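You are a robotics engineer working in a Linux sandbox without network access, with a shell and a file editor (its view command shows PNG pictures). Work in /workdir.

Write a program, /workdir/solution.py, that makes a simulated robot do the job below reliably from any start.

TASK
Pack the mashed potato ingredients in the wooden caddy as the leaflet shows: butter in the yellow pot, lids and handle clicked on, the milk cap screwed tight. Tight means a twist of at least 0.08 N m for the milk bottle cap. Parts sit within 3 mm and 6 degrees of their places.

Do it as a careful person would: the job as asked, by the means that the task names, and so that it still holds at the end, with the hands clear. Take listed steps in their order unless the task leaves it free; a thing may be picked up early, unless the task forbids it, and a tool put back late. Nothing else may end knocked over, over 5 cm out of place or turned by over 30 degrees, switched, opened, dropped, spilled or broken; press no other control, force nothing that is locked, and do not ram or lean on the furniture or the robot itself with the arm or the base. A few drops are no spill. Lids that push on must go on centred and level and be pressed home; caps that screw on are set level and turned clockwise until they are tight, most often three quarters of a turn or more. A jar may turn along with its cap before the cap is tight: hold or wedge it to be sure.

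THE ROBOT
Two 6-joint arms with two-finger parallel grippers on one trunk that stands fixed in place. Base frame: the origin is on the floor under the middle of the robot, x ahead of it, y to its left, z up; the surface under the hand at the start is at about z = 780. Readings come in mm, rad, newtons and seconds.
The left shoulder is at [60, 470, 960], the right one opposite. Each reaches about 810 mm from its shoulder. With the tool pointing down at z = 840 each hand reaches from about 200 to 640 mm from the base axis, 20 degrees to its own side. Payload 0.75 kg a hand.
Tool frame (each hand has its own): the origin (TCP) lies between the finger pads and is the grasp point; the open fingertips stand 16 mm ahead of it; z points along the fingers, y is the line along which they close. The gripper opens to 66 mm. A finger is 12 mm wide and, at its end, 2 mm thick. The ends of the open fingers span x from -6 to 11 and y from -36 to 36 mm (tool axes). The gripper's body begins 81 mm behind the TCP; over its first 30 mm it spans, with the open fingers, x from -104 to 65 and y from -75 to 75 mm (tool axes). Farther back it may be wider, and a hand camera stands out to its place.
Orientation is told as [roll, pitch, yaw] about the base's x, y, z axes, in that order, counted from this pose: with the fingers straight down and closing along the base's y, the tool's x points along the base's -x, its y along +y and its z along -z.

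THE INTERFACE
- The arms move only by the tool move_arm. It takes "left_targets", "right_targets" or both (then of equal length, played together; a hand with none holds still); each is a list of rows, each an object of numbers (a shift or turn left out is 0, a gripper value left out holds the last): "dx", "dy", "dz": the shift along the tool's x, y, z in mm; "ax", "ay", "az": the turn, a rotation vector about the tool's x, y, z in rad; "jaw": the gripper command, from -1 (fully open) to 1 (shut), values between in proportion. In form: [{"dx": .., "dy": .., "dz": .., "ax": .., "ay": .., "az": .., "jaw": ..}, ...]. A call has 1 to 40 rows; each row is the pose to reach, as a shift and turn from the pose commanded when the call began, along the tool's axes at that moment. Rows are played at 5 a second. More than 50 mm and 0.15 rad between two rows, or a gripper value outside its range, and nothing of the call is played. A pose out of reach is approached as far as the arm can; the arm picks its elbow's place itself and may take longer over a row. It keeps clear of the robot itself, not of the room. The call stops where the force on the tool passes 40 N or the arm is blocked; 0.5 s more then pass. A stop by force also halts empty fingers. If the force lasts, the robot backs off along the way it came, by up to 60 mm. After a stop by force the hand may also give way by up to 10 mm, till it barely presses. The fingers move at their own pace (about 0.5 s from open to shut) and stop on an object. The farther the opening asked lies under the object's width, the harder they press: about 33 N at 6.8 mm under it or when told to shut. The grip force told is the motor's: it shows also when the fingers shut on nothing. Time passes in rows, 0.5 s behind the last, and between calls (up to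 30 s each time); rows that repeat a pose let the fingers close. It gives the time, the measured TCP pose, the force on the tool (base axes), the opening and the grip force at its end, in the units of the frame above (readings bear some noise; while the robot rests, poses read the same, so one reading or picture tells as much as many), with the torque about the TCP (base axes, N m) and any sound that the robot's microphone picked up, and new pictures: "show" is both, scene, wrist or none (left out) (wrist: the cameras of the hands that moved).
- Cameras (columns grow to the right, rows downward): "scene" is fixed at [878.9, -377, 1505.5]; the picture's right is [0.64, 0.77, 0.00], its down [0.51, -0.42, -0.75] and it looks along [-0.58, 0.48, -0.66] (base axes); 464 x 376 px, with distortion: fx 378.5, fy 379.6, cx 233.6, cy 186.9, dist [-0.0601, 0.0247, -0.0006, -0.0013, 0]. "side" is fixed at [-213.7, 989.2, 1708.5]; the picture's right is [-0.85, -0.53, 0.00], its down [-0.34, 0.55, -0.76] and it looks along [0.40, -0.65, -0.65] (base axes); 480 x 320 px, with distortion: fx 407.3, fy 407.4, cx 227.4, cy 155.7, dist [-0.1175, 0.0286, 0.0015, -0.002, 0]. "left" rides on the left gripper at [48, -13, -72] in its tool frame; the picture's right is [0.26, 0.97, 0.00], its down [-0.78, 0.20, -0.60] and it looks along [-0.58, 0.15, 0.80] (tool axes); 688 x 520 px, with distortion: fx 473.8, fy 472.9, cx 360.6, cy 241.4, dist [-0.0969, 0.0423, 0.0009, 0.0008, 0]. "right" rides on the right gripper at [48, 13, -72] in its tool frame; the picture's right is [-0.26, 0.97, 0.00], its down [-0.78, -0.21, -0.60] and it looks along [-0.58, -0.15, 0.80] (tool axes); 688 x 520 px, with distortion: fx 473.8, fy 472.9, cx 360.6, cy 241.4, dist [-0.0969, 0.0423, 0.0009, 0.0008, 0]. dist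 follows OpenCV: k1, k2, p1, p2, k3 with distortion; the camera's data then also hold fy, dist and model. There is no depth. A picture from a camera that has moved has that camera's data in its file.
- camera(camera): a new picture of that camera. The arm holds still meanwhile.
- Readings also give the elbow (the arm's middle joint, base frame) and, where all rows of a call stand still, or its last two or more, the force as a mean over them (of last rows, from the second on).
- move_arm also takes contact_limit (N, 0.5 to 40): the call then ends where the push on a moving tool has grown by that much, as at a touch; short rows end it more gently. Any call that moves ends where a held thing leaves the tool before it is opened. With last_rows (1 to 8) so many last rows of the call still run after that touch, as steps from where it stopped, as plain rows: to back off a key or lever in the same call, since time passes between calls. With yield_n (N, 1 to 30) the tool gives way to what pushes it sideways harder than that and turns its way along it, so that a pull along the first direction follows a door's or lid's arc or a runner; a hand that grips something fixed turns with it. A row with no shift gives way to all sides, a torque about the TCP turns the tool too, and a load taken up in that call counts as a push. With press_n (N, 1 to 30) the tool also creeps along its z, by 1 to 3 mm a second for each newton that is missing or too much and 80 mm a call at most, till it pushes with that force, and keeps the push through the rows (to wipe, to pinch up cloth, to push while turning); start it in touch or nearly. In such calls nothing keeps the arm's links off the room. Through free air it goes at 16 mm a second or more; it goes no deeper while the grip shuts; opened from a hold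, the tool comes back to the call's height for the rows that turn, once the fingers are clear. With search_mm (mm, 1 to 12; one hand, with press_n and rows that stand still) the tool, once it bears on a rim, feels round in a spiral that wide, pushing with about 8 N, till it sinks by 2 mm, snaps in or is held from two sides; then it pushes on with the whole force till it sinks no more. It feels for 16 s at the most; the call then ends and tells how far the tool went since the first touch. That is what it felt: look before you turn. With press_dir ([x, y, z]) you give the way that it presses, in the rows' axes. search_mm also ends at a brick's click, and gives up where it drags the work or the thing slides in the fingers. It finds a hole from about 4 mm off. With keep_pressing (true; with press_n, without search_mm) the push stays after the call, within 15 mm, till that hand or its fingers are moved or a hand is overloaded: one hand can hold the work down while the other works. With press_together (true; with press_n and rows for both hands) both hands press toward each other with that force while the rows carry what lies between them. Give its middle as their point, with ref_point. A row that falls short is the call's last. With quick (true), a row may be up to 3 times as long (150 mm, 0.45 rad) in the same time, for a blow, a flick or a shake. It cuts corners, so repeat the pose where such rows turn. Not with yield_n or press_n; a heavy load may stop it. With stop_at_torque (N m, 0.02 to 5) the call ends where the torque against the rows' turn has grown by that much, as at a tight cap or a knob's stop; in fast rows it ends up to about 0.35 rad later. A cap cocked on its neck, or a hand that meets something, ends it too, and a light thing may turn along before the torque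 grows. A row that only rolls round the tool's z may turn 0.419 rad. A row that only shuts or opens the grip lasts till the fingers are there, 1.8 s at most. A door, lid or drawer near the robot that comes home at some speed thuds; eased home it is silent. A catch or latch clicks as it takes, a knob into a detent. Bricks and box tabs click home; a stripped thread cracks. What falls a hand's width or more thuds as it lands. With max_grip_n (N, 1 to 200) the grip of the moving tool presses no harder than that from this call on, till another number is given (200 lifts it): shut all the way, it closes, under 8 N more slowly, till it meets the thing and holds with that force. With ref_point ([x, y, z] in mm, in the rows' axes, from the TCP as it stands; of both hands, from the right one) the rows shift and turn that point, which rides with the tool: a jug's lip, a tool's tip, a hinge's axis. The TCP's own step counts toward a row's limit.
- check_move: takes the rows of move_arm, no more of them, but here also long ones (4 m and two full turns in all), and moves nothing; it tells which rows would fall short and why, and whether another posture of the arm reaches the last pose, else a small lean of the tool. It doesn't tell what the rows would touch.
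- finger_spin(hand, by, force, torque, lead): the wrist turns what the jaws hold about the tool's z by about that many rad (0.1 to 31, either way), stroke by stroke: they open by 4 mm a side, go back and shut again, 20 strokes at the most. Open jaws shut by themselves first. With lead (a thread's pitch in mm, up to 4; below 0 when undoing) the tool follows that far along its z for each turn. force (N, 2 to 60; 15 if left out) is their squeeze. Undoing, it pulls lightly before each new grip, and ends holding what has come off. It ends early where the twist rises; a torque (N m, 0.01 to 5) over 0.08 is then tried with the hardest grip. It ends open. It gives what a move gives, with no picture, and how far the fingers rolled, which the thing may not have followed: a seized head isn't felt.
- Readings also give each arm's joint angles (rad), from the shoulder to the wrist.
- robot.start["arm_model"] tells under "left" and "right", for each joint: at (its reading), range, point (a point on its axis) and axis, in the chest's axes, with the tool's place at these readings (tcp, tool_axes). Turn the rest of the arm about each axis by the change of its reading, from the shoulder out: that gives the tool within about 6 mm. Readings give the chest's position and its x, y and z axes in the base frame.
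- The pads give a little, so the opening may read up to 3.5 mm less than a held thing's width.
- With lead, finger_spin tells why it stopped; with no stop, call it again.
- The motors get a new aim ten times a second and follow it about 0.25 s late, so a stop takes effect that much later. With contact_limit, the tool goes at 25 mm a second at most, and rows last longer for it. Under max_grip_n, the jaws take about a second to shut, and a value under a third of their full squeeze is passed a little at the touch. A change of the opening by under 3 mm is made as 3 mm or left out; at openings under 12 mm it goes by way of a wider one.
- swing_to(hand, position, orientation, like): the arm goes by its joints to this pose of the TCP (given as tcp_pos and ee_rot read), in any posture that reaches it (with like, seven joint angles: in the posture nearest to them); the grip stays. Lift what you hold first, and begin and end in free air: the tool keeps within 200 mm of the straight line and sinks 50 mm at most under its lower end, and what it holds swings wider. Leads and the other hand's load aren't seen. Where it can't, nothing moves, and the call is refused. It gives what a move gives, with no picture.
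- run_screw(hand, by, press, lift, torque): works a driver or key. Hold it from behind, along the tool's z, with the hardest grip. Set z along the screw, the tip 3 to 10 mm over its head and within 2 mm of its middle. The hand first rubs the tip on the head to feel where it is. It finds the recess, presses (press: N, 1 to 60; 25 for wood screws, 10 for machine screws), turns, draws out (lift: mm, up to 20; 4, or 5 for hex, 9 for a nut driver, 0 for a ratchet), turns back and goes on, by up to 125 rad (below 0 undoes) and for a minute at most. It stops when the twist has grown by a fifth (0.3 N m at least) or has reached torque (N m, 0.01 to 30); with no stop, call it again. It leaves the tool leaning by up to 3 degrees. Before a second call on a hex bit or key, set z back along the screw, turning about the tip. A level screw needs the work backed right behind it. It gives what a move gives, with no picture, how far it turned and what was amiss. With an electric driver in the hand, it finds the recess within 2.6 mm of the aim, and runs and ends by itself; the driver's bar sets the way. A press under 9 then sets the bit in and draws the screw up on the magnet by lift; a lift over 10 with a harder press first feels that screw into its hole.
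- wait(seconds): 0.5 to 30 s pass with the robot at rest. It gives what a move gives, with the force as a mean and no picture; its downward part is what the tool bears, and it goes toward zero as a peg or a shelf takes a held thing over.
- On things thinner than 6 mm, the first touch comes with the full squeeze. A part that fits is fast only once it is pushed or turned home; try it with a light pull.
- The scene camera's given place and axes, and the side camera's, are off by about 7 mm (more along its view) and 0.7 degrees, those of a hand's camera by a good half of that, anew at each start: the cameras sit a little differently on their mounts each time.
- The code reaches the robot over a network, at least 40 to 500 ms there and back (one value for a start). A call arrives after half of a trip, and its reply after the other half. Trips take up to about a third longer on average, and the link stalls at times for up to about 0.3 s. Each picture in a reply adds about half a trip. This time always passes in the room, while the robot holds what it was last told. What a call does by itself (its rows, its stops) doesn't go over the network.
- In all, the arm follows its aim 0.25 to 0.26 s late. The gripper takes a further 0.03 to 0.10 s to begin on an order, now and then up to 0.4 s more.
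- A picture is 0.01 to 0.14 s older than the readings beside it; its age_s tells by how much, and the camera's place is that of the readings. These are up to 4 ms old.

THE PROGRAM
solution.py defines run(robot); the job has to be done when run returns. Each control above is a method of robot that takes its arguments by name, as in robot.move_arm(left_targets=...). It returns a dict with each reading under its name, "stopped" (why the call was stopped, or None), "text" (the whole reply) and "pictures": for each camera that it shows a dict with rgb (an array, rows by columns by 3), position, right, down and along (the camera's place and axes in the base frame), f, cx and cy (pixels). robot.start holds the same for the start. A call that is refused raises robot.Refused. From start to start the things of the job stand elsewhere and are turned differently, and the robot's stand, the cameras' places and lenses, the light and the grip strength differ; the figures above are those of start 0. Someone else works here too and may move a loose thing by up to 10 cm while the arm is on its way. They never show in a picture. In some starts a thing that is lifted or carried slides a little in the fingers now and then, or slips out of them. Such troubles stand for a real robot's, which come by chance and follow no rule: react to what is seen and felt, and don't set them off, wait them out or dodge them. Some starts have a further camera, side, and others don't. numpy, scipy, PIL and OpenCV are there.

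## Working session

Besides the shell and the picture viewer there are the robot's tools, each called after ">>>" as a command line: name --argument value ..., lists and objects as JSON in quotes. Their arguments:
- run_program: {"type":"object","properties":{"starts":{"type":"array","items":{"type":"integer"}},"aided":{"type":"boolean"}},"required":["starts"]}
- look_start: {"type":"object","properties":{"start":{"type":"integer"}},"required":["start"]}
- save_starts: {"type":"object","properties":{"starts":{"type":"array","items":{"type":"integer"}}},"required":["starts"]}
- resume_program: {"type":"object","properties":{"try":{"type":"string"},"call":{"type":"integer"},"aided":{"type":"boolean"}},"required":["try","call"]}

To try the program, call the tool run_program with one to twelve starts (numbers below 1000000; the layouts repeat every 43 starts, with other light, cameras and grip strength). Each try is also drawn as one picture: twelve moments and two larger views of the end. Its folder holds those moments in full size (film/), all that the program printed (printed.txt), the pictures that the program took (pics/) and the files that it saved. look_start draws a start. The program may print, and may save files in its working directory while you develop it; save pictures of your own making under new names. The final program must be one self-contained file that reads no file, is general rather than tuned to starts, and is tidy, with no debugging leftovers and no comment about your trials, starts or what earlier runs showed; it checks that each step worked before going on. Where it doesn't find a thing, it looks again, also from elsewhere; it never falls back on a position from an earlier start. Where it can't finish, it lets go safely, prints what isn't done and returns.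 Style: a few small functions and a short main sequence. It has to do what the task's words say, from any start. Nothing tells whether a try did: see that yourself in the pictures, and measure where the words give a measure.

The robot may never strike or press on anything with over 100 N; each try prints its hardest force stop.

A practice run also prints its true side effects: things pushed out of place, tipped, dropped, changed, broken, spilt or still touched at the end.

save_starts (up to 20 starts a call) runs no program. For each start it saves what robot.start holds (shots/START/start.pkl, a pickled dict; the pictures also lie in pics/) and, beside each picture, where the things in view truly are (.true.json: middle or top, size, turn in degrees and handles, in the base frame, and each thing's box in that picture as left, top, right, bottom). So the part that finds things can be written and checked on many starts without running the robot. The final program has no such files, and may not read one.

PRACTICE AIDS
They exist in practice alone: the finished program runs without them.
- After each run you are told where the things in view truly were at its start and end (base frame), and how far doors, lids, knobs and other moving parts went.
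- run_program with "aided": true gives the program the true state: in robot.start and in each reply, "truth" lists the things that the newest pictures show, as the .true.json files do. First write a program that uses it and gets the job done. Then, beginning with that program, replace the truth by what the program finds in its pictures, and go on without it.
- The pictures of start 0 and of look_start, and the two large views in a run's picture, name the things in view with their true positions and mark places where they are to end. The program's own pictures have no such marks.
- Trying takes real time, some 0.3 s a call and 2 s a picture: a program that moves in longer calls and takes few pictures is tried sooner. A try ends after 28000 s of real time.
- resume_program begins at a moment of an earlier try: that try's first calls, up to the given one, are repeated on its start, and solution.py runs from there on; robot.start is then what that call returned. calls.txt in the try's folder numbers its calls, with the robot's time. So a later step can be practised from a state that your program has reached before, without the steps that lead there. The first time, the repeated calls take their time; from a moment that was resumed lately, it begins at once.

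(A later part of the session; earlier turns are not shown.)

View /workdir/v/a.png

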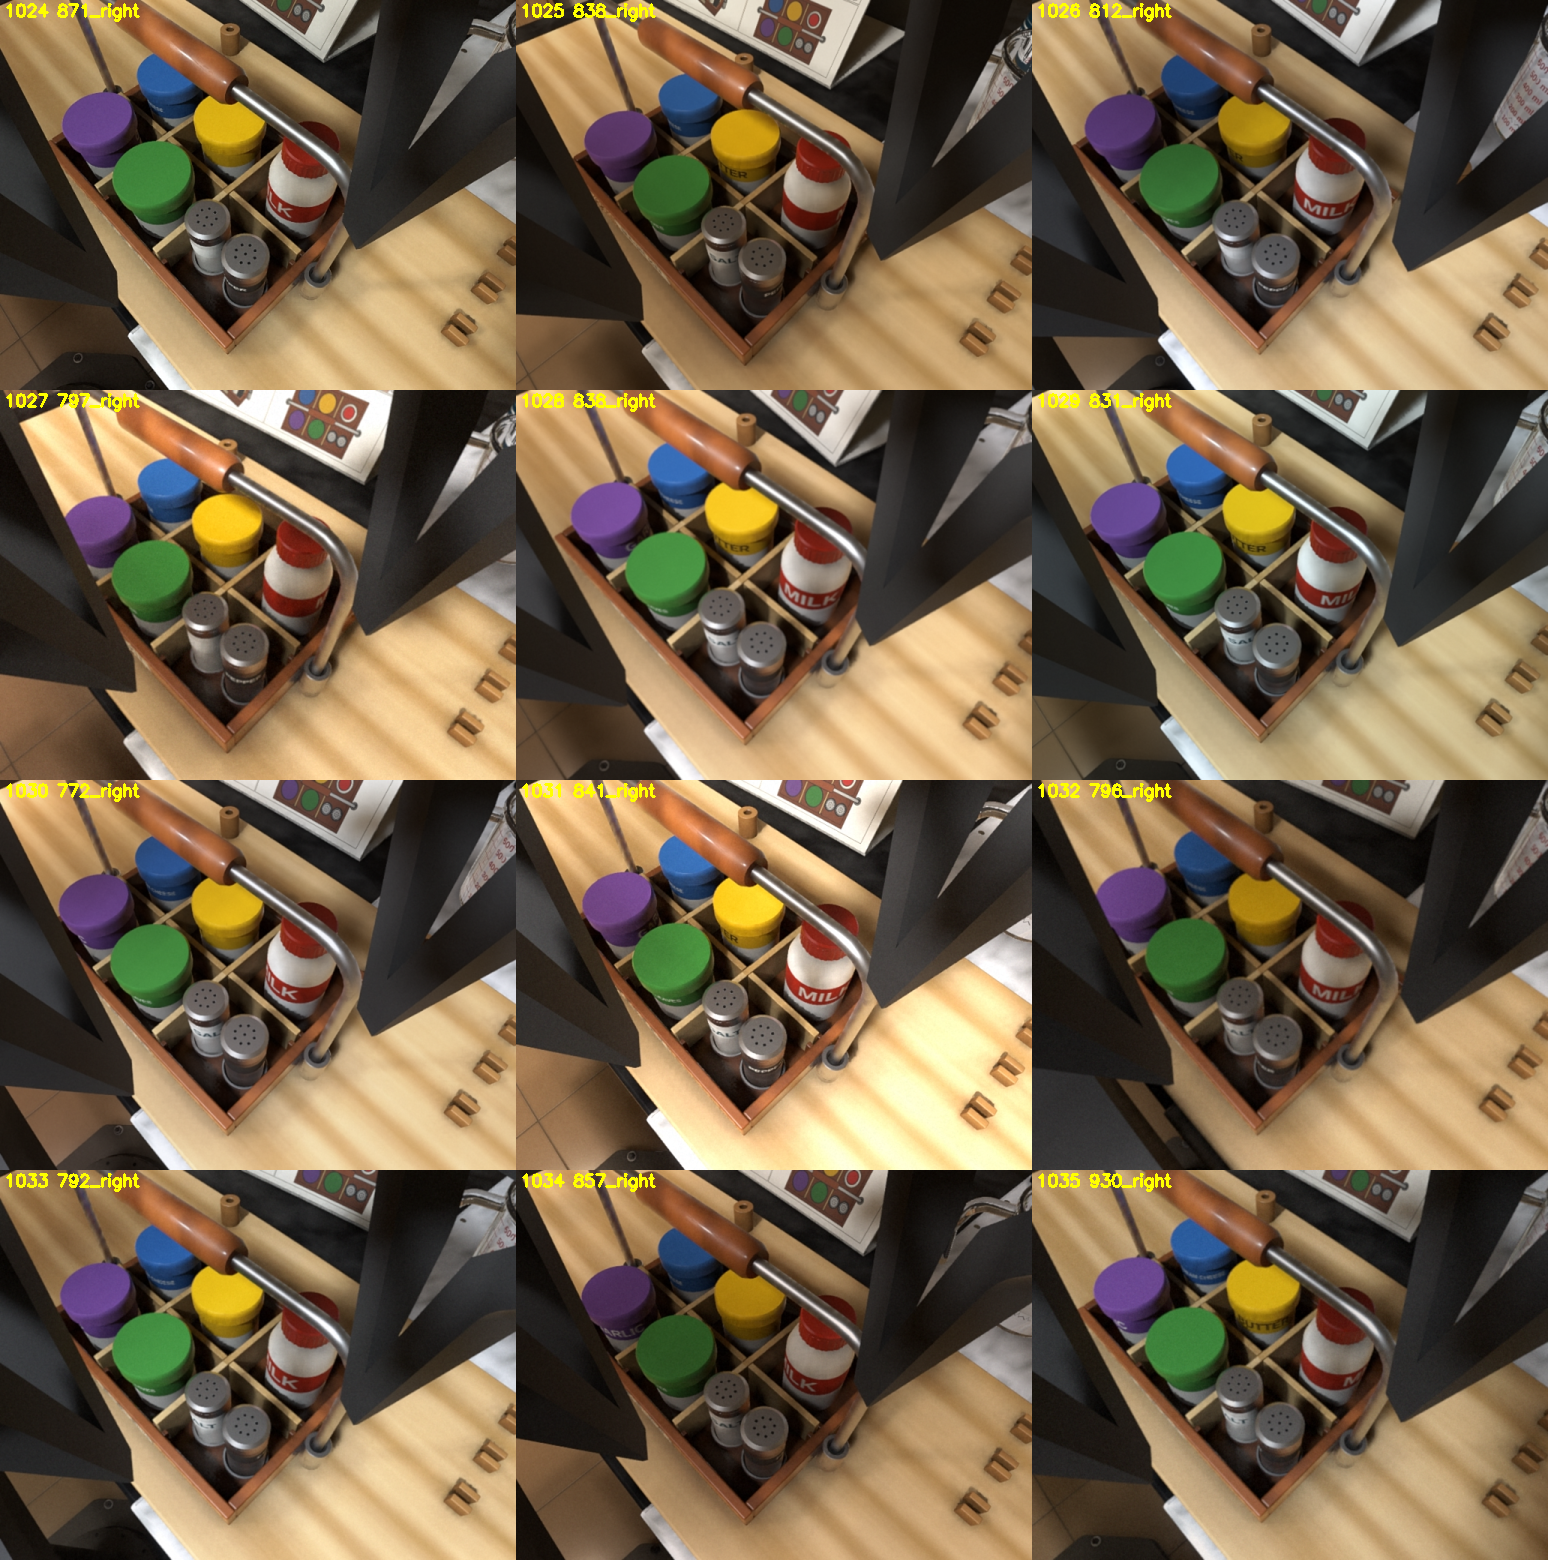

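```bash
cd /workdir && md5sum solution.py final_065.py && wc -l solution.py && ls && ls -d */ | head -50
```

```text
f675f4ad6b0e7e7a19fd028aea831b7b  solution.py
f675f4ad6b0e7e7a19fd028aea831b7b  final_065.py
2067 solution.py
__pycache__
acc.py
acc2.py
an2.py
an3.py
ba.py
ba009.pkl
bb.py
bf.py
bg.py
bh.py
bi.pkl
bi.py
bi2.py
bi3.py
bi4.py
bs.py
bu.py
build.sh
bv.py
ca.py
cad.py
cad0.pkl
cad1.pkl
cb.py
cc.pkl
cc.py
cc2.py
ck.py
cl.py
col.py
cov.py
cp.py
cs.py
devlog.py
dv.py
e.py
e1.py
e2.py
e_.py
eng.py
explore.py
f1.py
f2.py
f3.py
f4.py
fi.py
final.sh
final_046.py
final_060.py
final_063.py
final_065.py
fing.pkl
fing.py
fing2.py
fl.py
fp.py
fr.py
hw.py
hw2.py
id.py
kerr.pkl
kerr.py
kfit.py
kin0.py
lastp.py
lg.sh
lib.py
loadlog.py
m1.py
m2.py
m3.py
mem.log
mont.py
mt.pkl
mt.py
mt2.py
mt3.py
nb.py
ob.py
off.py
p10.py
p11.py
p12.py
p13.py
p14.py
p2.py
p3.py
p4.py
p5.py
p6.py
p7.py
p8.py
p9.py
pics
pl.py
plot.py
pm.py
q1.py
q2.py
q3.py
rc.py
rp.py
runs
s1.py
s2.py
seg.sh
shots
sl.py
sl2.pkl
sl2.py
sl3.py
sl4.py
sn.py
solution.py
sp.py
sp2.py
sp3.py
src
src_052
src_057
src_060
src_063
src_065
st.py
start0
t_a.py
t_b.py
t_c.py
t_d.py
t_e.py
t_f.py
t_f_old.py
t_g.py
t_h.py
t_i.py
t_id.py
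t_j.py
t_k.py
t_p.py
t_survey.py
t_tmp.py
t_trim.py
tr.py
tri.py
v
z1.py
__pycache__/
pics/
runs/
shots/
src/
src_052/
src_057/
src_060/
src_063/
src_065/
start0/
v/
```

View /workdir/v/left_end.png

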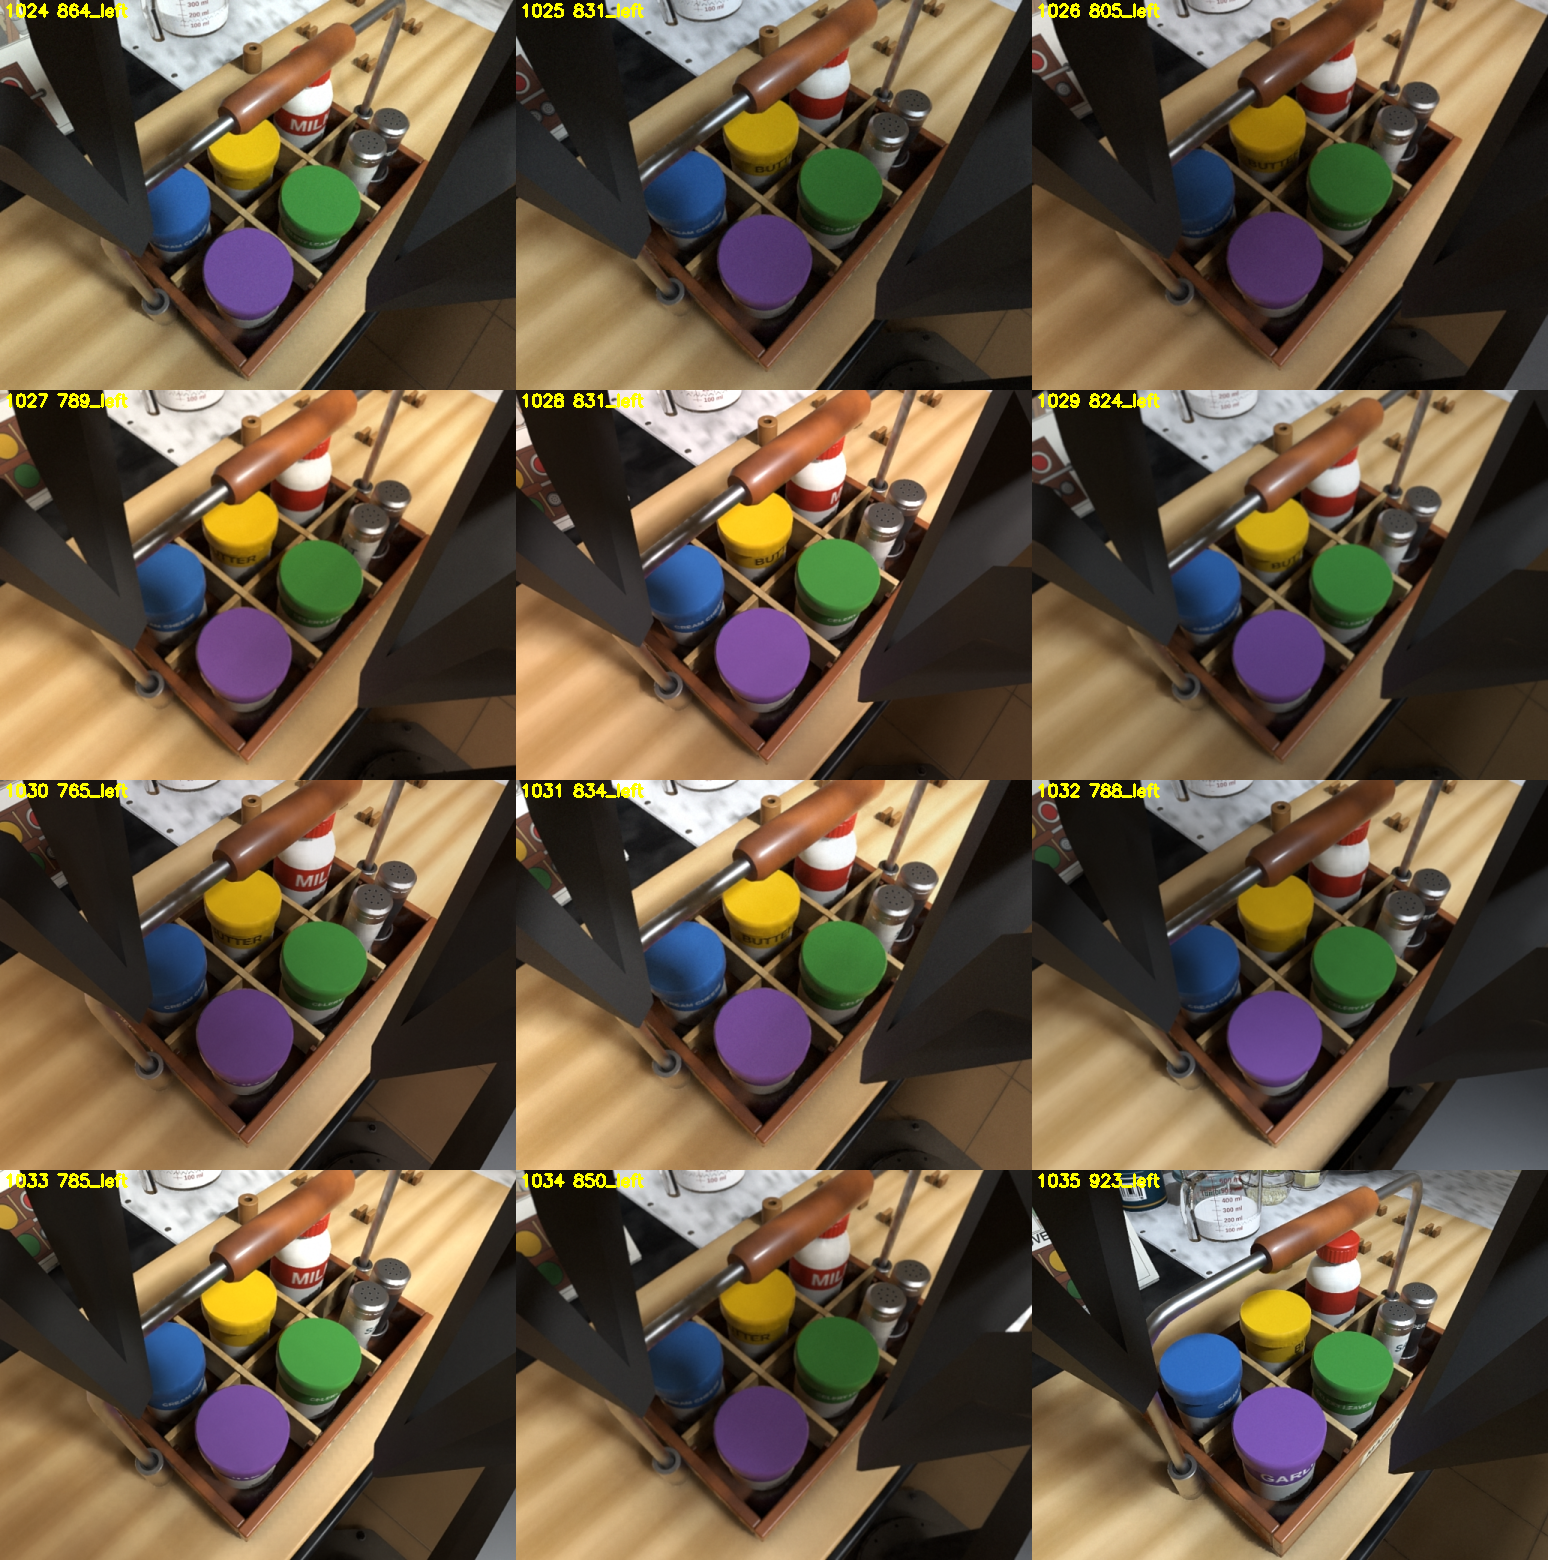

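```bash
cd /workdir; ls runs | tail -30; cat pm.py; cat tr.py
```

```text
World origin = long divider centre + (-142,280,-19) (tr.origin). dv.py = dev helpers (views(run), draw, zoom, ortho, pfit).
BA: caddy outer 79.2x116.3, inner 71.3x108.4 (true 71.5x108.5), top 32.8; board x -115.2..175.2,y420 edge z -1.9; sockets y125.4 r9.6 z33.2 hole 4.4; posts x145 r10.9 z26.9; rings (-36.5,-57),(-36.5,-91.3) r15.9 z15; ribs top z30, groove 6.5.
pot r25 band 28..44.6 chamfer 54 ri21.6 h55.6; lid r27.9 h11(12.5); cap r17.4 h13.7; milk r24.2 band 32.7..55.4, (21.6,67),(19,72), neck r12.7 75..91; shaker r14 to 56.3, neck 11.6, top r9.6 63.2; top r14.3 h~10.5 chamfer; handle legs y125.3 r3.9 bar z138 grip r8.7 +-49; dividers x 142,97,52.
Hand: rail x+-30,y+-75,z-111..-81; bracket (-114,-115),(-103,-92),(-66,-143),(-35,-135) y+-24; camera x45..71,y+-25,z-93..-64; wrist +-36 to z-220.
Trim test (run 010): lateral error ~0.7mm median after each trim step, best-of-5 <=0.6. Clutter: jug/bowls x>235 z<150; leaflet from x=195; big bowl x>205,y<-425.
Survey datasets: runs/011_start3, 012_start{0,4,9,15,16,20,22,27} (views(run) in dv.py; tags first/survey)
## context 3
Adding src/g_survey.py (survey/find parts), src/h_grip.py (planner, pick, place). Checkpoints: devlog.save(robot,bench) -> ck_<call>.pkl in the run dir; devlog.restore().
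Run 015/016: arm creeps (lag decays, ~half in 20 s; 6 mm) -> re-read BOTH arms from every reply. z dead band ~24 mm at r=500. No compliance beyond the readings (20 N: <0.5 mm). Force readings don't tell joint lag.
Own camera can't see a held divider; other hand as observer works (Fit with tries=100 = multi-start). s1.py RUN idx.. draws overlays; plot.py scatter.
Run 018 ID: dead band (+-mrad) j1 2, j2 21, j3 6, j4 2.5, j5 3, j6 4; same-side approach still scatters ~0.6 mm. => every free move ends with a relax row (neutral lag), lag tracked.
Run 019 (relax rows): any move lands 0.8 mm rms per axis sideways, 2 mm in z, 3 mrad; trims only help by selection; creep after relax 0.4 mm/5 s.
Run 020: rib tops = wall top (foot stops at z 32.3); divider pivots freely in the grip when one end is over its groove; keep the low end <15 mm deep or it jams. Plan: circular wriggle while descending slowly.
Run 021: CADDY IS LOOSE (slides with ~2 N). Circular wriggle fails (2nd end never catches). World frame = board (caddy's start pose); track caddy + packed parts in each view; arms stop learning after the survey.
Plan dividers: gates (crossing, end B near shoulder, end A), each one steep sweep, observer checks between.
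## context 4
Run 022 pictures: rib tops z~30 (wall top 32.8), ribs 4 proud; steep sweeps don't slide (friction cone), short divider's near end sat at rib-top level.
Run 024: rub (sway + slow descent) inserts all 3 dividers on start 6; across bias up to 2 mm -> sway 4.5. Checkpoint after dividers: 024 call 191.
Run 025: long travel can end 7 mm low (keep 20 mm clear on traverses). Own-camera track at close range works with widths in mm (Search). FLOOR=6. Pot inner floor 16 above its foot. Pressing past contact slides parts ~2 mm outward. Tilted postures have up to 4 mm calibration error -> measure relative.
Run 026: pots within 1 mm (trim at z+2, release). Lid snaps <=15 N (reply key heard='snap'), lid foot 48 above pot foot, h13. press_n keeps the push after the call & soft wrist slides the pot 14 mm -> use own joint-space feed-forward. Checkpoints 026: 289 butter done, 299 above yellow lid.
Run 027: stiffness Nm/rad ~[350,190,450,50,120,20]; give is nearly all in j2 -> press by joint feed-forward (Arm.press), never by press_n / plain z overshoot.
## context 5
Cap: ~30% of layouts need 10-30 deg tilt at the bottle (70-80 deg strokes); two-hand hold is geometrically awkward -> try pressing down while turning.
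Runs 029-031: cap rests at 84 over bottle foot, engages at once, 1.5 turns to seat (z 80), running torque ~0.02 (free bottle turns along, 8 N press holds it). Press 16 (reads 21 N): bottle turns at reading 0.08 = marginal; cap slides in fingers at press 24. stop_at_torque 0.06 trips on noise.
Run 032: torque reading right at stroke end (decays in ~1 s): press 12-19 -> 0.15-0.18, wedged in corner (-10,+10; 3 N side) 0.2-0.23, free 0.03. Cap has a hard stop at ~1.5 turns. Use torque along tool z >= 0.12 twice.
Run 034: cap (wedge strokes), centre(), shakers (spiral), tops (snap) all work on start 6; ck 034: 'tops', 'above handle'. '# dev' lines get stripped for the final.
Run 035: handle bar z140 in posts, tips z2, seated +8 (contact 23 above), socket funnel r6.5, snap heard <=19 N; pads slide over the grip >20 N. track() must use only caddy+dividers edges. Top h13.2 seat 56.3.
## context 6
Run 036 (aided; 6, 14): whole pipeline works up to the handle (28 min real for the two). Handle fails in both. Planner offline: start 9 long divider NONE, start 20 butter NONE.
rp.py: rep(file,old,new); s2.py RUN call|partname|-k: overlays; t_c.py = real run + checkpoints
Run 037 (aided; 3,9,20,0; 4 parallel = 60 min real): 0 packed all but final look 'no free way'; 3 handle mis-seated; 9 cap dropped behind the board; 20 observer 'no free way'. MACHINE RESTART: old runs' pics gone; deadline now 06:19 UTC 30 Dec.
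063_start1018
063_start1019
063_start1020
063_start1021
063_start1022
063_start1023
064_start106
064_start11
064_start112
064_start123
064_start141
064_start166
064_start186
064_start47
064_start53
064_start60
064_start61
064_start62
065_start1024
065_start1025
065_start1026
065_start1027
065_start1028
065_start1029
065_start1030
065_start1031
065_start1032
065_start1033
065_start1034
065_start1035
"""pm.py RUN_startS from to [scale] : montage of a final run's pictures"""
import sys,glob,cv2,numpy as np,os
d='runs/'+sys.argv[1]+'/pics/'; a,b=int(sys.argv[2]),int(sys.argv[3]); sc=float(sys.argv[4]) if len(sys.argv)>4 else .5
fs=[f for f in sorted(glob.glob(d+'*t.png'),key=lambda f:int(os.path.basename(f).split('_')[0])) if a<=int(os.path.basename(f).split('_')[0])<=b]
ims=[]
for f in fs:
    im=cv2.resize(cv2.imread(f)[::-1,::-1],None,fx=sc,fy=sc,interpolation=cv2.INTER_AREA).copy(); cv2.putText(im,os.path.basename(f)[:-4],(4,16),0,.55,(0,255,255),2); ims.append(im)
n=int(1400/ims[0].shape[1]); ims+=[ims[0]*0]*(-len(ims)%n)
cv2.imwrite('v/a.png',np.vstack([np.hstack(ims[k:k+n]) for k in range(0,len(ims),n)])); print(len(fs))
"""end truth (x y of long, short, short, garlic, celery, cheese, butter pot, bottle, salt, pepper) -> misses in the caddy's frame"""
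import numpy as np,sys
N=np.array([[0,0],[0,-37],[0,37],[-37,74],[-37,0],[37,74],[37,0],[37,-74],[-36.7,-57],[-36.7,-91.2]],float)
for l in sys.stdin:
    v=l.split(); P=np.array(v[1:],float).reshape(-1,2); k=[0,1,2,8,9]
    a,b=N[k]-N[k].mean(0),P[k]-P[k].mean(0); t=np.arctan2((a[:,0]*b[:,1]-a[:,1]*b[:,0]).sum(),(a*b).sum())
    R=np.array([[np.cos(t),-np.sin(t)],[np.sin(t),np.cos(t)]]); M=(P-P[k].mean(0))@R+N[k].mean(0)-N
    print(v[0],'turn %.1f'%np.degrees(t),'misses',np.round(np.linalg.norm(M,axis=1),1))
```

```bash
cd /workdir && d=$(ls -d runs/*065*1034* 2>/dev/null | head -1); echo $d; ls $d; cat $d/printed.txt; ls -l --time-style=full-iso runs | tail -26; wc -l src/*
```

```text
runs/065_start1034
calls.txt
film
film.png
pics
printed.txt
solution.py
Trying again: the cap does not get tight
The caddy is packed.
drwxr-xr-x 4 agent agent 4096 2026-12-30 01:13:28.103629762 +0000 063_start1022
drwxr-xr-x 4 agent agent 4096 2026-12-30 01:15:09.103634022 +0000 063_start1023
drwxr-xr-x 4 agent agent 4096 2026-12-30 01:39:17.911695131 +0000 064_start106
drwxr-xr-x 4 agent agent 4096 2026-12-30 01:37:59.387691819 +0000 064_start11
drwxr-xr-x 4 agent agent 4096 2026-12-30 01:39:50.295696497 +0000 064_start112
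drwxr-xr-x 4 agent agent 4096 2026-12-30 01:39:39.371696036 +0000 064_start123
drwxr-xr-x 4 agent agent 4096 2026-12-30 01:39:24.700493866 +0000 064_start141
drwxr-xr-x 4 agent agent 4096 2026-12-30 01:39:49.835696477 +0000 064_start166
drwxr-xr-x 4 agent agent 4096 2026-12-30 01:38:44.967693741 +0000 064_start186
drwxr-xr-x 4 agent agent 4096 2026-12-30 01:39:09.671694783 +0000 064_start47
drwxr-xr-x 4 agent agent 4096 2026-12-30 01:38:45.695693772 +0000 064_start53
drwxr-xr-x 4 agent agent 4096 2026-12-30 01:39:53.011696611 +0000 064_start60
drwxr-xr-x 4 agent agent 4096 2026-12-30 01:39:19.455695196 +0000 064_start61
drwxr-xr-x 4 agent agent 4096 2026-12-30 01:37:39.367690974 +0000 064_start62
drwxr-xr-x 4 agent agent 4096 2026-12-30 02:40:06.371849017 +0000 065_start1024
drwxr-xr-x 4 agent agent 4096 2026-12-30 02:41:01.091851325 +0000 065_start1025
drwxr-xr-x 4 agent agent 4096 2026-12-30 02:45:35.123862883 +0000 065_start1026
drwxr-xr-x 4 agent agent 4096 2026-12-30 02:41:17.619852022 +0000 065_start1027
drwxr-xr-x 4 agent agent 4096 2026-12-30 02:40:20.659849619 +0000 065_start1028
drwxr-xr-x 4 agent agent 4096 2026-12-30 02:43:35.163857823 +0000 065_start1029
drwxr-xr-x 4 agent agent 4096 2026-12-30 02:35:17.299836824 +0000 065_start1030
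drwxr-xr-x 4 agent agent 4096 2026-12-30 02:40:33.583850164 +0000 065_start1031
drwxr-xr-x 4 agent agent 4096 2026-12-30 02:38:09.295844079 +0000 065_start1032
drwxr-xr-x 4 agent agent 4096 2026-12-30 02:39:03.251846354 +0000 065_start1033
drwxr-xr-x 4 agent agent 4096 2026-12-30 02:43:04.855856545 +0000 065_start1034
drwxr-xr-x 4 agent agent 4096 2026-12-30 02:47:43.191868285 +0000 065_start1035
  248 src/a_geom.py
  260 src/b_model.py
  200 src/c_view.py
  222 src/d_arm.py
  204 src/e_find.py
  174 src/f_move.py
   60 src/g_survey.py
   95 src/h_grip.py
  239 src/i_carry.py
  206 src/j_fit.py
  177 src/k_pack.py
 2085 total
```

```bash
cd /workdir && cat src/j_fit.py src/k_pack.py
```

```text
# ---------------------------------------------------------------- fitting parts

SHARES = np.linspace(0, 1, 36)[1:, None]
SWAY = (0.4 + 0.6 * SHARES) * np.sin(7 * np.pi * SHARES)
SPIRAL = SHARES * np.c_[np.cos(8 * np.pi * SHARES), np.sin(8 * np.pi * SHARES)]


def askew(part, along, first_across, first_height, second_across, second_height):
    """A long part's pose in its goal's frame, from a shift along it and the places of its two ends."""
    ends = np.array([[along, first_across, first_height], [along, second_across, second_height]])
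    _, yaw, pitch = (ends[0] - ends[1]) / (2 * part.half)
    return pose(ends.mean(0), turn([0, -pitch, yaw]))


def divider_move(part, first_end, second_end):
    """Start, end and wander of a divider's next rub, by its ends' heights: the crossing, each end in turn, then down."""
    now = (0, 0, first_end, 0, second_end)
    if not part.slots[0] and first_end + second_end > 68:
        return (0, 0, 41, 0, 41), (0, 0, 29, 0, 29), SWAY * (2, 5, 0, 5, 0)
    if first_end > 21:
        return np.minimum(now, (-2.5, 0, 27, 0, 32)), (2.5, 0, 17, 0, 28), SWAY * (0, 7, 0, 0, 0)
    if second_end > 21:
        return (2.5, 0, 18, 0, min(second_end + 2, 29)), (4, 0, 16, 0, 13), SWAY * (0, 2, 0, 8, 0)
    return now, (0, 0, -5, 0, -5), SWAY * (0, 2, 0, 2, 0)


def handle_move(part, first_end, second_end):
    """The same for the handle: one leg after the other, then down."""
    now = (0, 0, first_end, 0, second_end)
    if first_end > 19:
        return (-1, 0, 26, 0, 34), (-1, 0, 14, 0, 27), 4 * SPIRAL @ np.eye(2, 5)
    if second_end > 19:
        return now, (0, 0, 12, 0, 11), SWAY * (0, 0, 0, 8, 0)
    return now, (0, 0, 0, 0, 0), SWAY * (0, 1, 0, 1, 0)


def observe(bench, eye, part, headings):
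    """Views of a long part above its place, taken by the free hand's camera along these headings."""
    sights = apply(part.goal, corners(np.linspace(-part.half, part.half, 6), [0], np.linspace(28, part.height + 25, 4)))
    for heading in headings:
        aim(bench, eye, sights.mean(0) - 25 * Z, 230 + part.height, heading, 0.8, sights, firmness=2.5)
        yield look(eye)


def ends_of(arm, part):
    """The goal of a held long part and its ends' misses; the first end is the lower one, or the one nearer the arm."""
    tip = lambda T: apply(T, part.half * X)
    held = min(spins(arm.tool @ arm.grasp, np.pi), key=lambda T: 30 * tip(T)[2] + np.linalg.norm(tip(T) - arm.base[:3, 3]))
    arm.grasp = inverse(arm.tool) @ held
    goal = max(spins(part.goal, np.pi), key=lambda T: T[:3, 0] @ held[:3, 0])
    ends = corners((part.half, -part.half), [0], [16])
    return goal, apply(inverse(goal) @ held, ends) - ends


def put_back(bench, arm):
    """Draws the caddy back, by the part that sits in it, to where it stood at first."""
    drift = levelled(bench.caddy.pose, 0)
    if strides(np.eye(4), drift, 7, 0.05) > 1:
        arm.reach(inverse(drift) @ arm.tool, 2)
        move_caddy(bench, np.eye(4))
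        watch(bench, arm, [look(arm.other)])


def slot_in(bench, arm, part, move, slack):
    """Works a long part into its place, while the other hand watches its ends; lifts it where it sticks."""
    upward, lowest, stuck, headings = arm.grasp[:3, 2], np.inf, 0, np.array([0.3, 1.3])
    for attempt in range(24):
        headings = headings[::-1]
        if not watch(bench, arm, list(observe(bench, arm.other, part, headings))):
            headings = np.array([0.3, 1.3]) + 0.5 * np.cos(2 * attempt)
            continue
        goal, ends = ends_of(arm, part)
        heights, astray = ends[:, 2], ((np.abs(ends[:, :2]).max(1) > 6) & (ends[:, 2] < 18)).any()
        stuck, lowest = (stuck + 1) * (heights.sum() > lowest - 3), min(lowest, heights.sum())
        print('   ends', np.round(ends[0], 1), np.round(ends[1], 1))  # dev
        if heights.max() < slack + 1.5 * stuck and not astray:
            return
        if angle_between(upward, arm.grasp[:3, 2]) > 0.3:
            break
        if stuck > 2 or astray:
            arm.reach(shifted(arm.tool, (part.depth + 6 - heights.min()) * Z), 3)
            lowest = np.inf
        else:
            rub(arm, lambda *numbers: goal @ askew(part, *numbers), *move(part, *heights))
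    raise Trouble(f"the {part.name} does not go in")


def fit_divider(bench, arm, part):
    slot_in(bench, arm, part, divider_move, 3)
    put_back(bench, arm)


def fingertip_pose(arm, point):
    """A pose near the tool's with both fingertips on a point at one height; the flank of a finger would get caught."""
    def cost(T):
        return 10 * max(abs(T[2, 1]), 0.1) + strides(arm.tool, T, np.inf, 1) - 50 * min(arm.room(arm.angles(T)), 0)

    return min((pose(point, T[:3, :3]) @ pose(-TIP) for T in spins(arm.tool, np.pi / 24)), key=cost)


def push_home(bench, arm, part):
    """Presses the held part till it snaps: in the grip, then, harder than the grip can hold, with the fingertips."""
    with suppress(Trouble):
        arm.press([force for force in (8, 14, 19, 23, 27, 31) if force * np.sqrt(1 - arm.tool[2, 1] ** 2) < 20])
    if "snap" in arm.heard:
        return
    release(arm)
    if isinstance(part, Round) and track(bench, view := look(arm)):
        spot(bench, part, view)
    tips = fingertip_pose(arm, [*apply(part.pose, part.height * Z)[:2], part.goal[2, 3] + part.height + 2])
    above = shifted(tips, 18 * Z)
    travel(bench, arm, arm.angles(above))
    arm.trim(above, 1.5)
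    arm.set_jaws(5)
    with suppress(Trouble):
        arm.reach(tips, 2)
        arm.press((20, 26, 31, 36, 42))
    arm.reach(shifted(tips, 25 * Z))
    arm.set_jaws(OPEN)
    if "snap" not in arm.heard:
        raise Trouble(f"the {part.name} does not snap home")


def fit_handle(bench, arm, part):
    slot_in(bench, arm, part, handle_move, 7)
    park(bench, arm.other)
    push_home(bench, arm, part)


def fit_lid(bench, arm, part):
    goal = sight(bench, arm)
    bring(arm, goal, 11, 0.8)
    bring(arm, goal, 0, step=2.5)
    push_home(bench, arm, part)


def fit_pot(bench, arm, part):
    bring(arm, sight(bench, arm), part.depth + 8, 2.5)


def fit_butter(bench, arm, part):
    goal = sight(bench, arm)
    fingers = apply(inverse(arm.grasp), finger_shape(part.width + part.opening).dots(2))
    lowest = part.seat.height - part.place[2, 3] - fingers[np.hypot(*fingers[:, :2].T) > 18.5, 2].min()
    bring(arm, goal, part.depth + 8, 1)
    bring(arm, goal, min(lowest, 25), 0.8, 2.5)


def settle(bench, arm, rest):
    """Rubs the held part into its ring or over its neck, till it rests at that height above its goal."""
    for radius in (1.5, 3, 2, 4, 3):
        goal = shifted(sight(bench, arm), rest * Z)
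        if (arm.tool @ arm.grasp - goal)[2, 3] > 35:
            bring(arm, goal, arm.held.depth + 8, 1.5)
        bring(arm, goal, 14, 1)
        rub(arm, lambda *by: shifted(goal, by), (0, 0, 11), (0, 0, 3), radius * SPIRAL @ np.eye(2, 3))
        bring(arm, goal, -1)
        if (arm.tool @ arm.grasp - goal)[2, 3] < 5:
            return goal
        bring(arm, goal, 22)
    raise Trouble(f"the {arm.held.name} does not settle")


def fit_shaker(bench, arm, part):
    fit_pot(bench, arm, part)
    bring(arm, facing(arm, part.goal), 17)
    settle(bench, arm, 0)


def sweep(bench, arm, place):
    """The postures before and after a place, clockwise, through which the hand can turn what it holds there."""
    bodies = bench.obstacles(arm.held.seat) + arm.other.bodies
    free = lambda q: arm.room(q) > -0.03 and clearance(arm.dots(q), bodies) > 5
    posture = lambda spin: arm.angles(place @ pose(axes=turn(spin * Z)) @ inverse(arm.grasp))
    back, on = (list(takewhile(free, map(posture, side * np.arange(0.05, 1.3, 0.1)))) for side in (1, -1))
    return back[::-1], on


def fit_cap(bench, arm, part):
    """Turns the cap on in strokes, with the bottle pressed down and wedged in a corner, till the twist stays high."""
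    if not part.seated(arm.tool @ arm.grasp):
        goal = settle(bench, arm, 3)
        arm.bear([arm.joints] + sweep(bench, arm, goal)[1], -6 * Z)
    corner = facing(arm, part.seat.goal @ shifted(part.place, (-10, 10, 1)))
    bring(arm, corner, 1)
    stroke, turns, twists, push = sum(sweep(bench, arm, corner), []), 0, [], 13
    while turns < 2.2 or np.mean(twists[-3:]) < 0.135:
        if turns > 4.5 or len(stroke) < 5:
            raise Trouble("the cap does not get tight")
        arm.set_jaws(part.width + 10)
        arm.play([q for q in stroke[::-1] if q[5] < arm.joints[5]] + stroke[:1])
        arm.trim(arm.true(stroke[0]), 1.5)
        arm.set_jaws(0)
        if not fills(arm, part):
            raise Trouble("the cap has come off")
        wedge = np.clip(3 * turns - 2, 2.5, 7)
        load, twist = arm.bear(stroke, (-wedge, wedge, -push))
        push = np.clip(push + (16 - load) / 2, 13, 25)
        turns, twists = turns + 0.1 * len(stroke) / (2 * np.pi), twists + [twist]
        print('    stroke', len(stroke), 'turns %.2f twist %.2f load %.0f next %.0f' % (turns, twist, load, push), arm.gap, arm.heard)  # dev


FITS = {"divider": fit_divider, "pot": fit_pot, "cube": fit_butter, "lid": fit_lid, "bottle": fit_pot, "cap": fit_cap,
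        "shaker": fit_shaker, "top": fit_lid, "handle": fit_handle}


# ---------------------------------------------------------------- packing

TOLERANCES = {"pot": 4, "lid": 1.6, "bottle": 4, "cap": 1.4}


def leave(arm, part):
    """Lets go of a part; a loose one is first stood, with what it is fastened to, in the middle of its cell."""
    if part.kind in TOLERANCES:
        bring(arm, facing(arm, part.home), 1.5, 0.8)
    release(arm)


def deliver(bench, part):
    """Carries a part to its place, or to a station on the way."""
    if part.pose is None:
        find_again(bench, part)
    if part.closes and part.pose[2, 3] < 3 and best_stance(bench, part, part.pose, part.pose).cost == np.inf:
        drag(bench, part)
    if part.kind == "divider" and part.pose[2, 2] < 0.75:
        carry, direct = hand_over(bench, part)
    else:
        carry, direct = plan(bench, part)
        take(bench, part, carry)
    arm = carry.arm
    print(part.name, carry.arm.hand, direct, 'cost %.2f' % carry.cost, carry.grip is not None and 'tilt %.0f' % np.degrees(np.arccos(-carry.grip[2, 2])), 't%.0f' % carry.arm.reply['time'], 'call', bench.robot.n + bench.robot.n0)  # dev
    if not (direct and part.kind == "cap" and part.seated(part.pose)):
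        lift_to(bench, arm, carry.end)
    if not direct:
        return set_down(arm, carry.end)
    FITS[part.kind](bench, arm, part)
    part.packed = True
    if arm.held:
        leave(arm, part)
    part.pose = levelled(part.pose, part.goal[2, 3]) if isinstance(part, Round) else part.goal


def close_views(bench, part):
    """Views of a packed part: from a hand that is near it already, then from several sides."""
    top = apply(part.pose, circle(part.width / 2, part.height, 8)[:, :3])
    for arm in bench.arms:
        if np.linalg.norm((arm.tool - part.pose)[:3, 3]) < 100:
            yield look(arm)
    for side, heading in product((part.side, -part.side), (0.8, 0)):
        arm = bench.arms[side < 0]
        with suppress(Trouble):
            park(bench, arm.other)
            aim(bench, arm, top.mean(0), 210, heading, 1.2, top, bench.things(part, part.seat))
        yield look(arm)


def buttered(view, pot):
    """Whether butter shows in the pot's mouth."""
    points = apply(pot.pose, corners(range(-10, 11, 4), range(-10, 11, 4), [41]))
    points = points[view.sees(points, [(POT_WALL, pot.pose)])]
    return view.sample(view.likeness("shaded butter"), apply(inverse(view.pose), points)).sum() > 2 + 0.2 * len(points)


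def offset(bench, part):
    """How far a packed part is seen to stand from its place; the butter only has to be in its pot."""
    for view in filter(partial(track, bench), close_views(bench, part)):
        if part.kind == "cube":
            print('    buttered', buttered(view, part.seat)); truth(bench, part); truth(bench, part.seat)  # dev
            if spot(bench, part.seat, view) and buttered(view, part.seat):
                return 0
        elif spot(bench, part, view):
            if part.seat is not bench.caddy:
                part.seat.pose = part.pose @ inverse(part.place)
            print('    off', part.name, fmt((part.pose - part.home)[:3, 3])); truth(bench, part)  # dev
            return np.linalg.norm((part.pose - part.home)[:2, 3])
    part.lose(part.pose)
    raise Trouble(f"the {part.name} is not seen in its place")


def look_over(bench, arm):
    """Sees with a free hand where the caddy stands."""
    with suppress(Trouble):
        track(bench, *survey(bench, arm, [(bench.caddy.pose[:2, 3] * [1, arm.side], 340, 0.7)]))


def put_aside(bench, arm):
    """Stands the held part on a free place of the board; where it meets something on the way down, it is left there."""
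    part, grip, here = arm.held, inverse(arm.grasp), arm.tool @ arm.grasp
    if not arm.other.held:
        look_over(bench, arm.other)
        park(bench, arm.other)
    ends = [part.pose] if part.kind in ("handle", "plank") else stations(bench, part, here, here)
    bodies = bench.obstacles()
    for end in (T for station in ends for T in spins(station, part.spin_steps[1])):
        if reaches(arm, [end], grip, part.depth + 15) and crowding(arm, part, end, grip, part.width + 14, bodies) < 1:
            lift_to(bench, arm, end)
            try:
                return set_down(arm, end)
            finally:
                if arm.held:
                    release(arm)
    raise Trouble(f"there is no place to put the {part.name} down")


def let_go(bench, arm):
    """Frees a hand after a mishap: what it still holds is left at its place, or else put aside."""
    part, here = arm.held, arm.tool @ arm.grasp
    if fills(arm, part):
        return release(arm) if part.seated(here) else put_aside(bench, arm)
    arm.held = None
    if part.kind == "cube" and np.linalg.norm((here - part.goal)[:2, 3]) < 30:
        part.pose, part.packed = part.goal, True
    else:
        part.lose(here)


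def free_hands(bench):
    for arm in bench.arms:
        if arm.held:
            let_go(bench, arm)


def recover(bench, arm):
    """Frees the hands after a mishap and sees where the caddy stands."""
    with suppress(Trouble):
        free_hands(bench)
        look_over(bench, arm)


def pack(bench, part, allowance=0.0):
    """Works on a part till it is seen to sit in its place, and clears up after each mishap."""
    for attempt in range(12):
        tolerance = TOLERANCES.get(part.kind, 8) + allowance + 0.1 * attempt
        try:
            free_hands(bench)
            if not part.packed:
                deliver(bench, part)
            elif not isinstance(part, Round) or offset(bench, part) < tolerance:
                return
            else:
                leave(take(bench, part, best_stance(bench, part, part.pose, part.pose)), part)
        except Trouble as trouble:
            print("Trying again:", trouble)
            part.leniency = min(part.leniency + 0.025 * (part.pose is None), 0.1)
            recover(bench, bench.arms[part.side < 0])
    raise Trouble(f"the {part.name} does not come to sit in its place")


def get_ready(bench):
    for arm in bench.arms:
        arm.follow(arm.arc(arm.joints, arm.home))
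    for arm in bench.arms:
        find_caddy(bench, arm)
        find_parts(bench, arm)
        park(bench, arm)
    for arm in bench.arms[::-1]:
        survey(bench, arm, CLOSE_UPS)


def finish(bench):
    with suppress(Trouble):
        free_hands(bench)
    for arm in bench.arms:
        with suppress(Trouble):
            park(bench, arm)


def run(robot):
    bench = Bench(robot)
    *contents, handle = bench.parts
    closures = [part for part in contents if part.closes]
    try:
        get_ready(bench)
        for part in contents + closures + [handle]:
            pack(bench, part)
        for part in closures:
            pack(bench, part, 0.5)
        print("The caddy is packed.")
    except Trouble as trouble:
        print(f"Given up: {trouble}. Still to pack: {[part.name for part in bench.parts if not part.packed]}")
    finish(bench)
```

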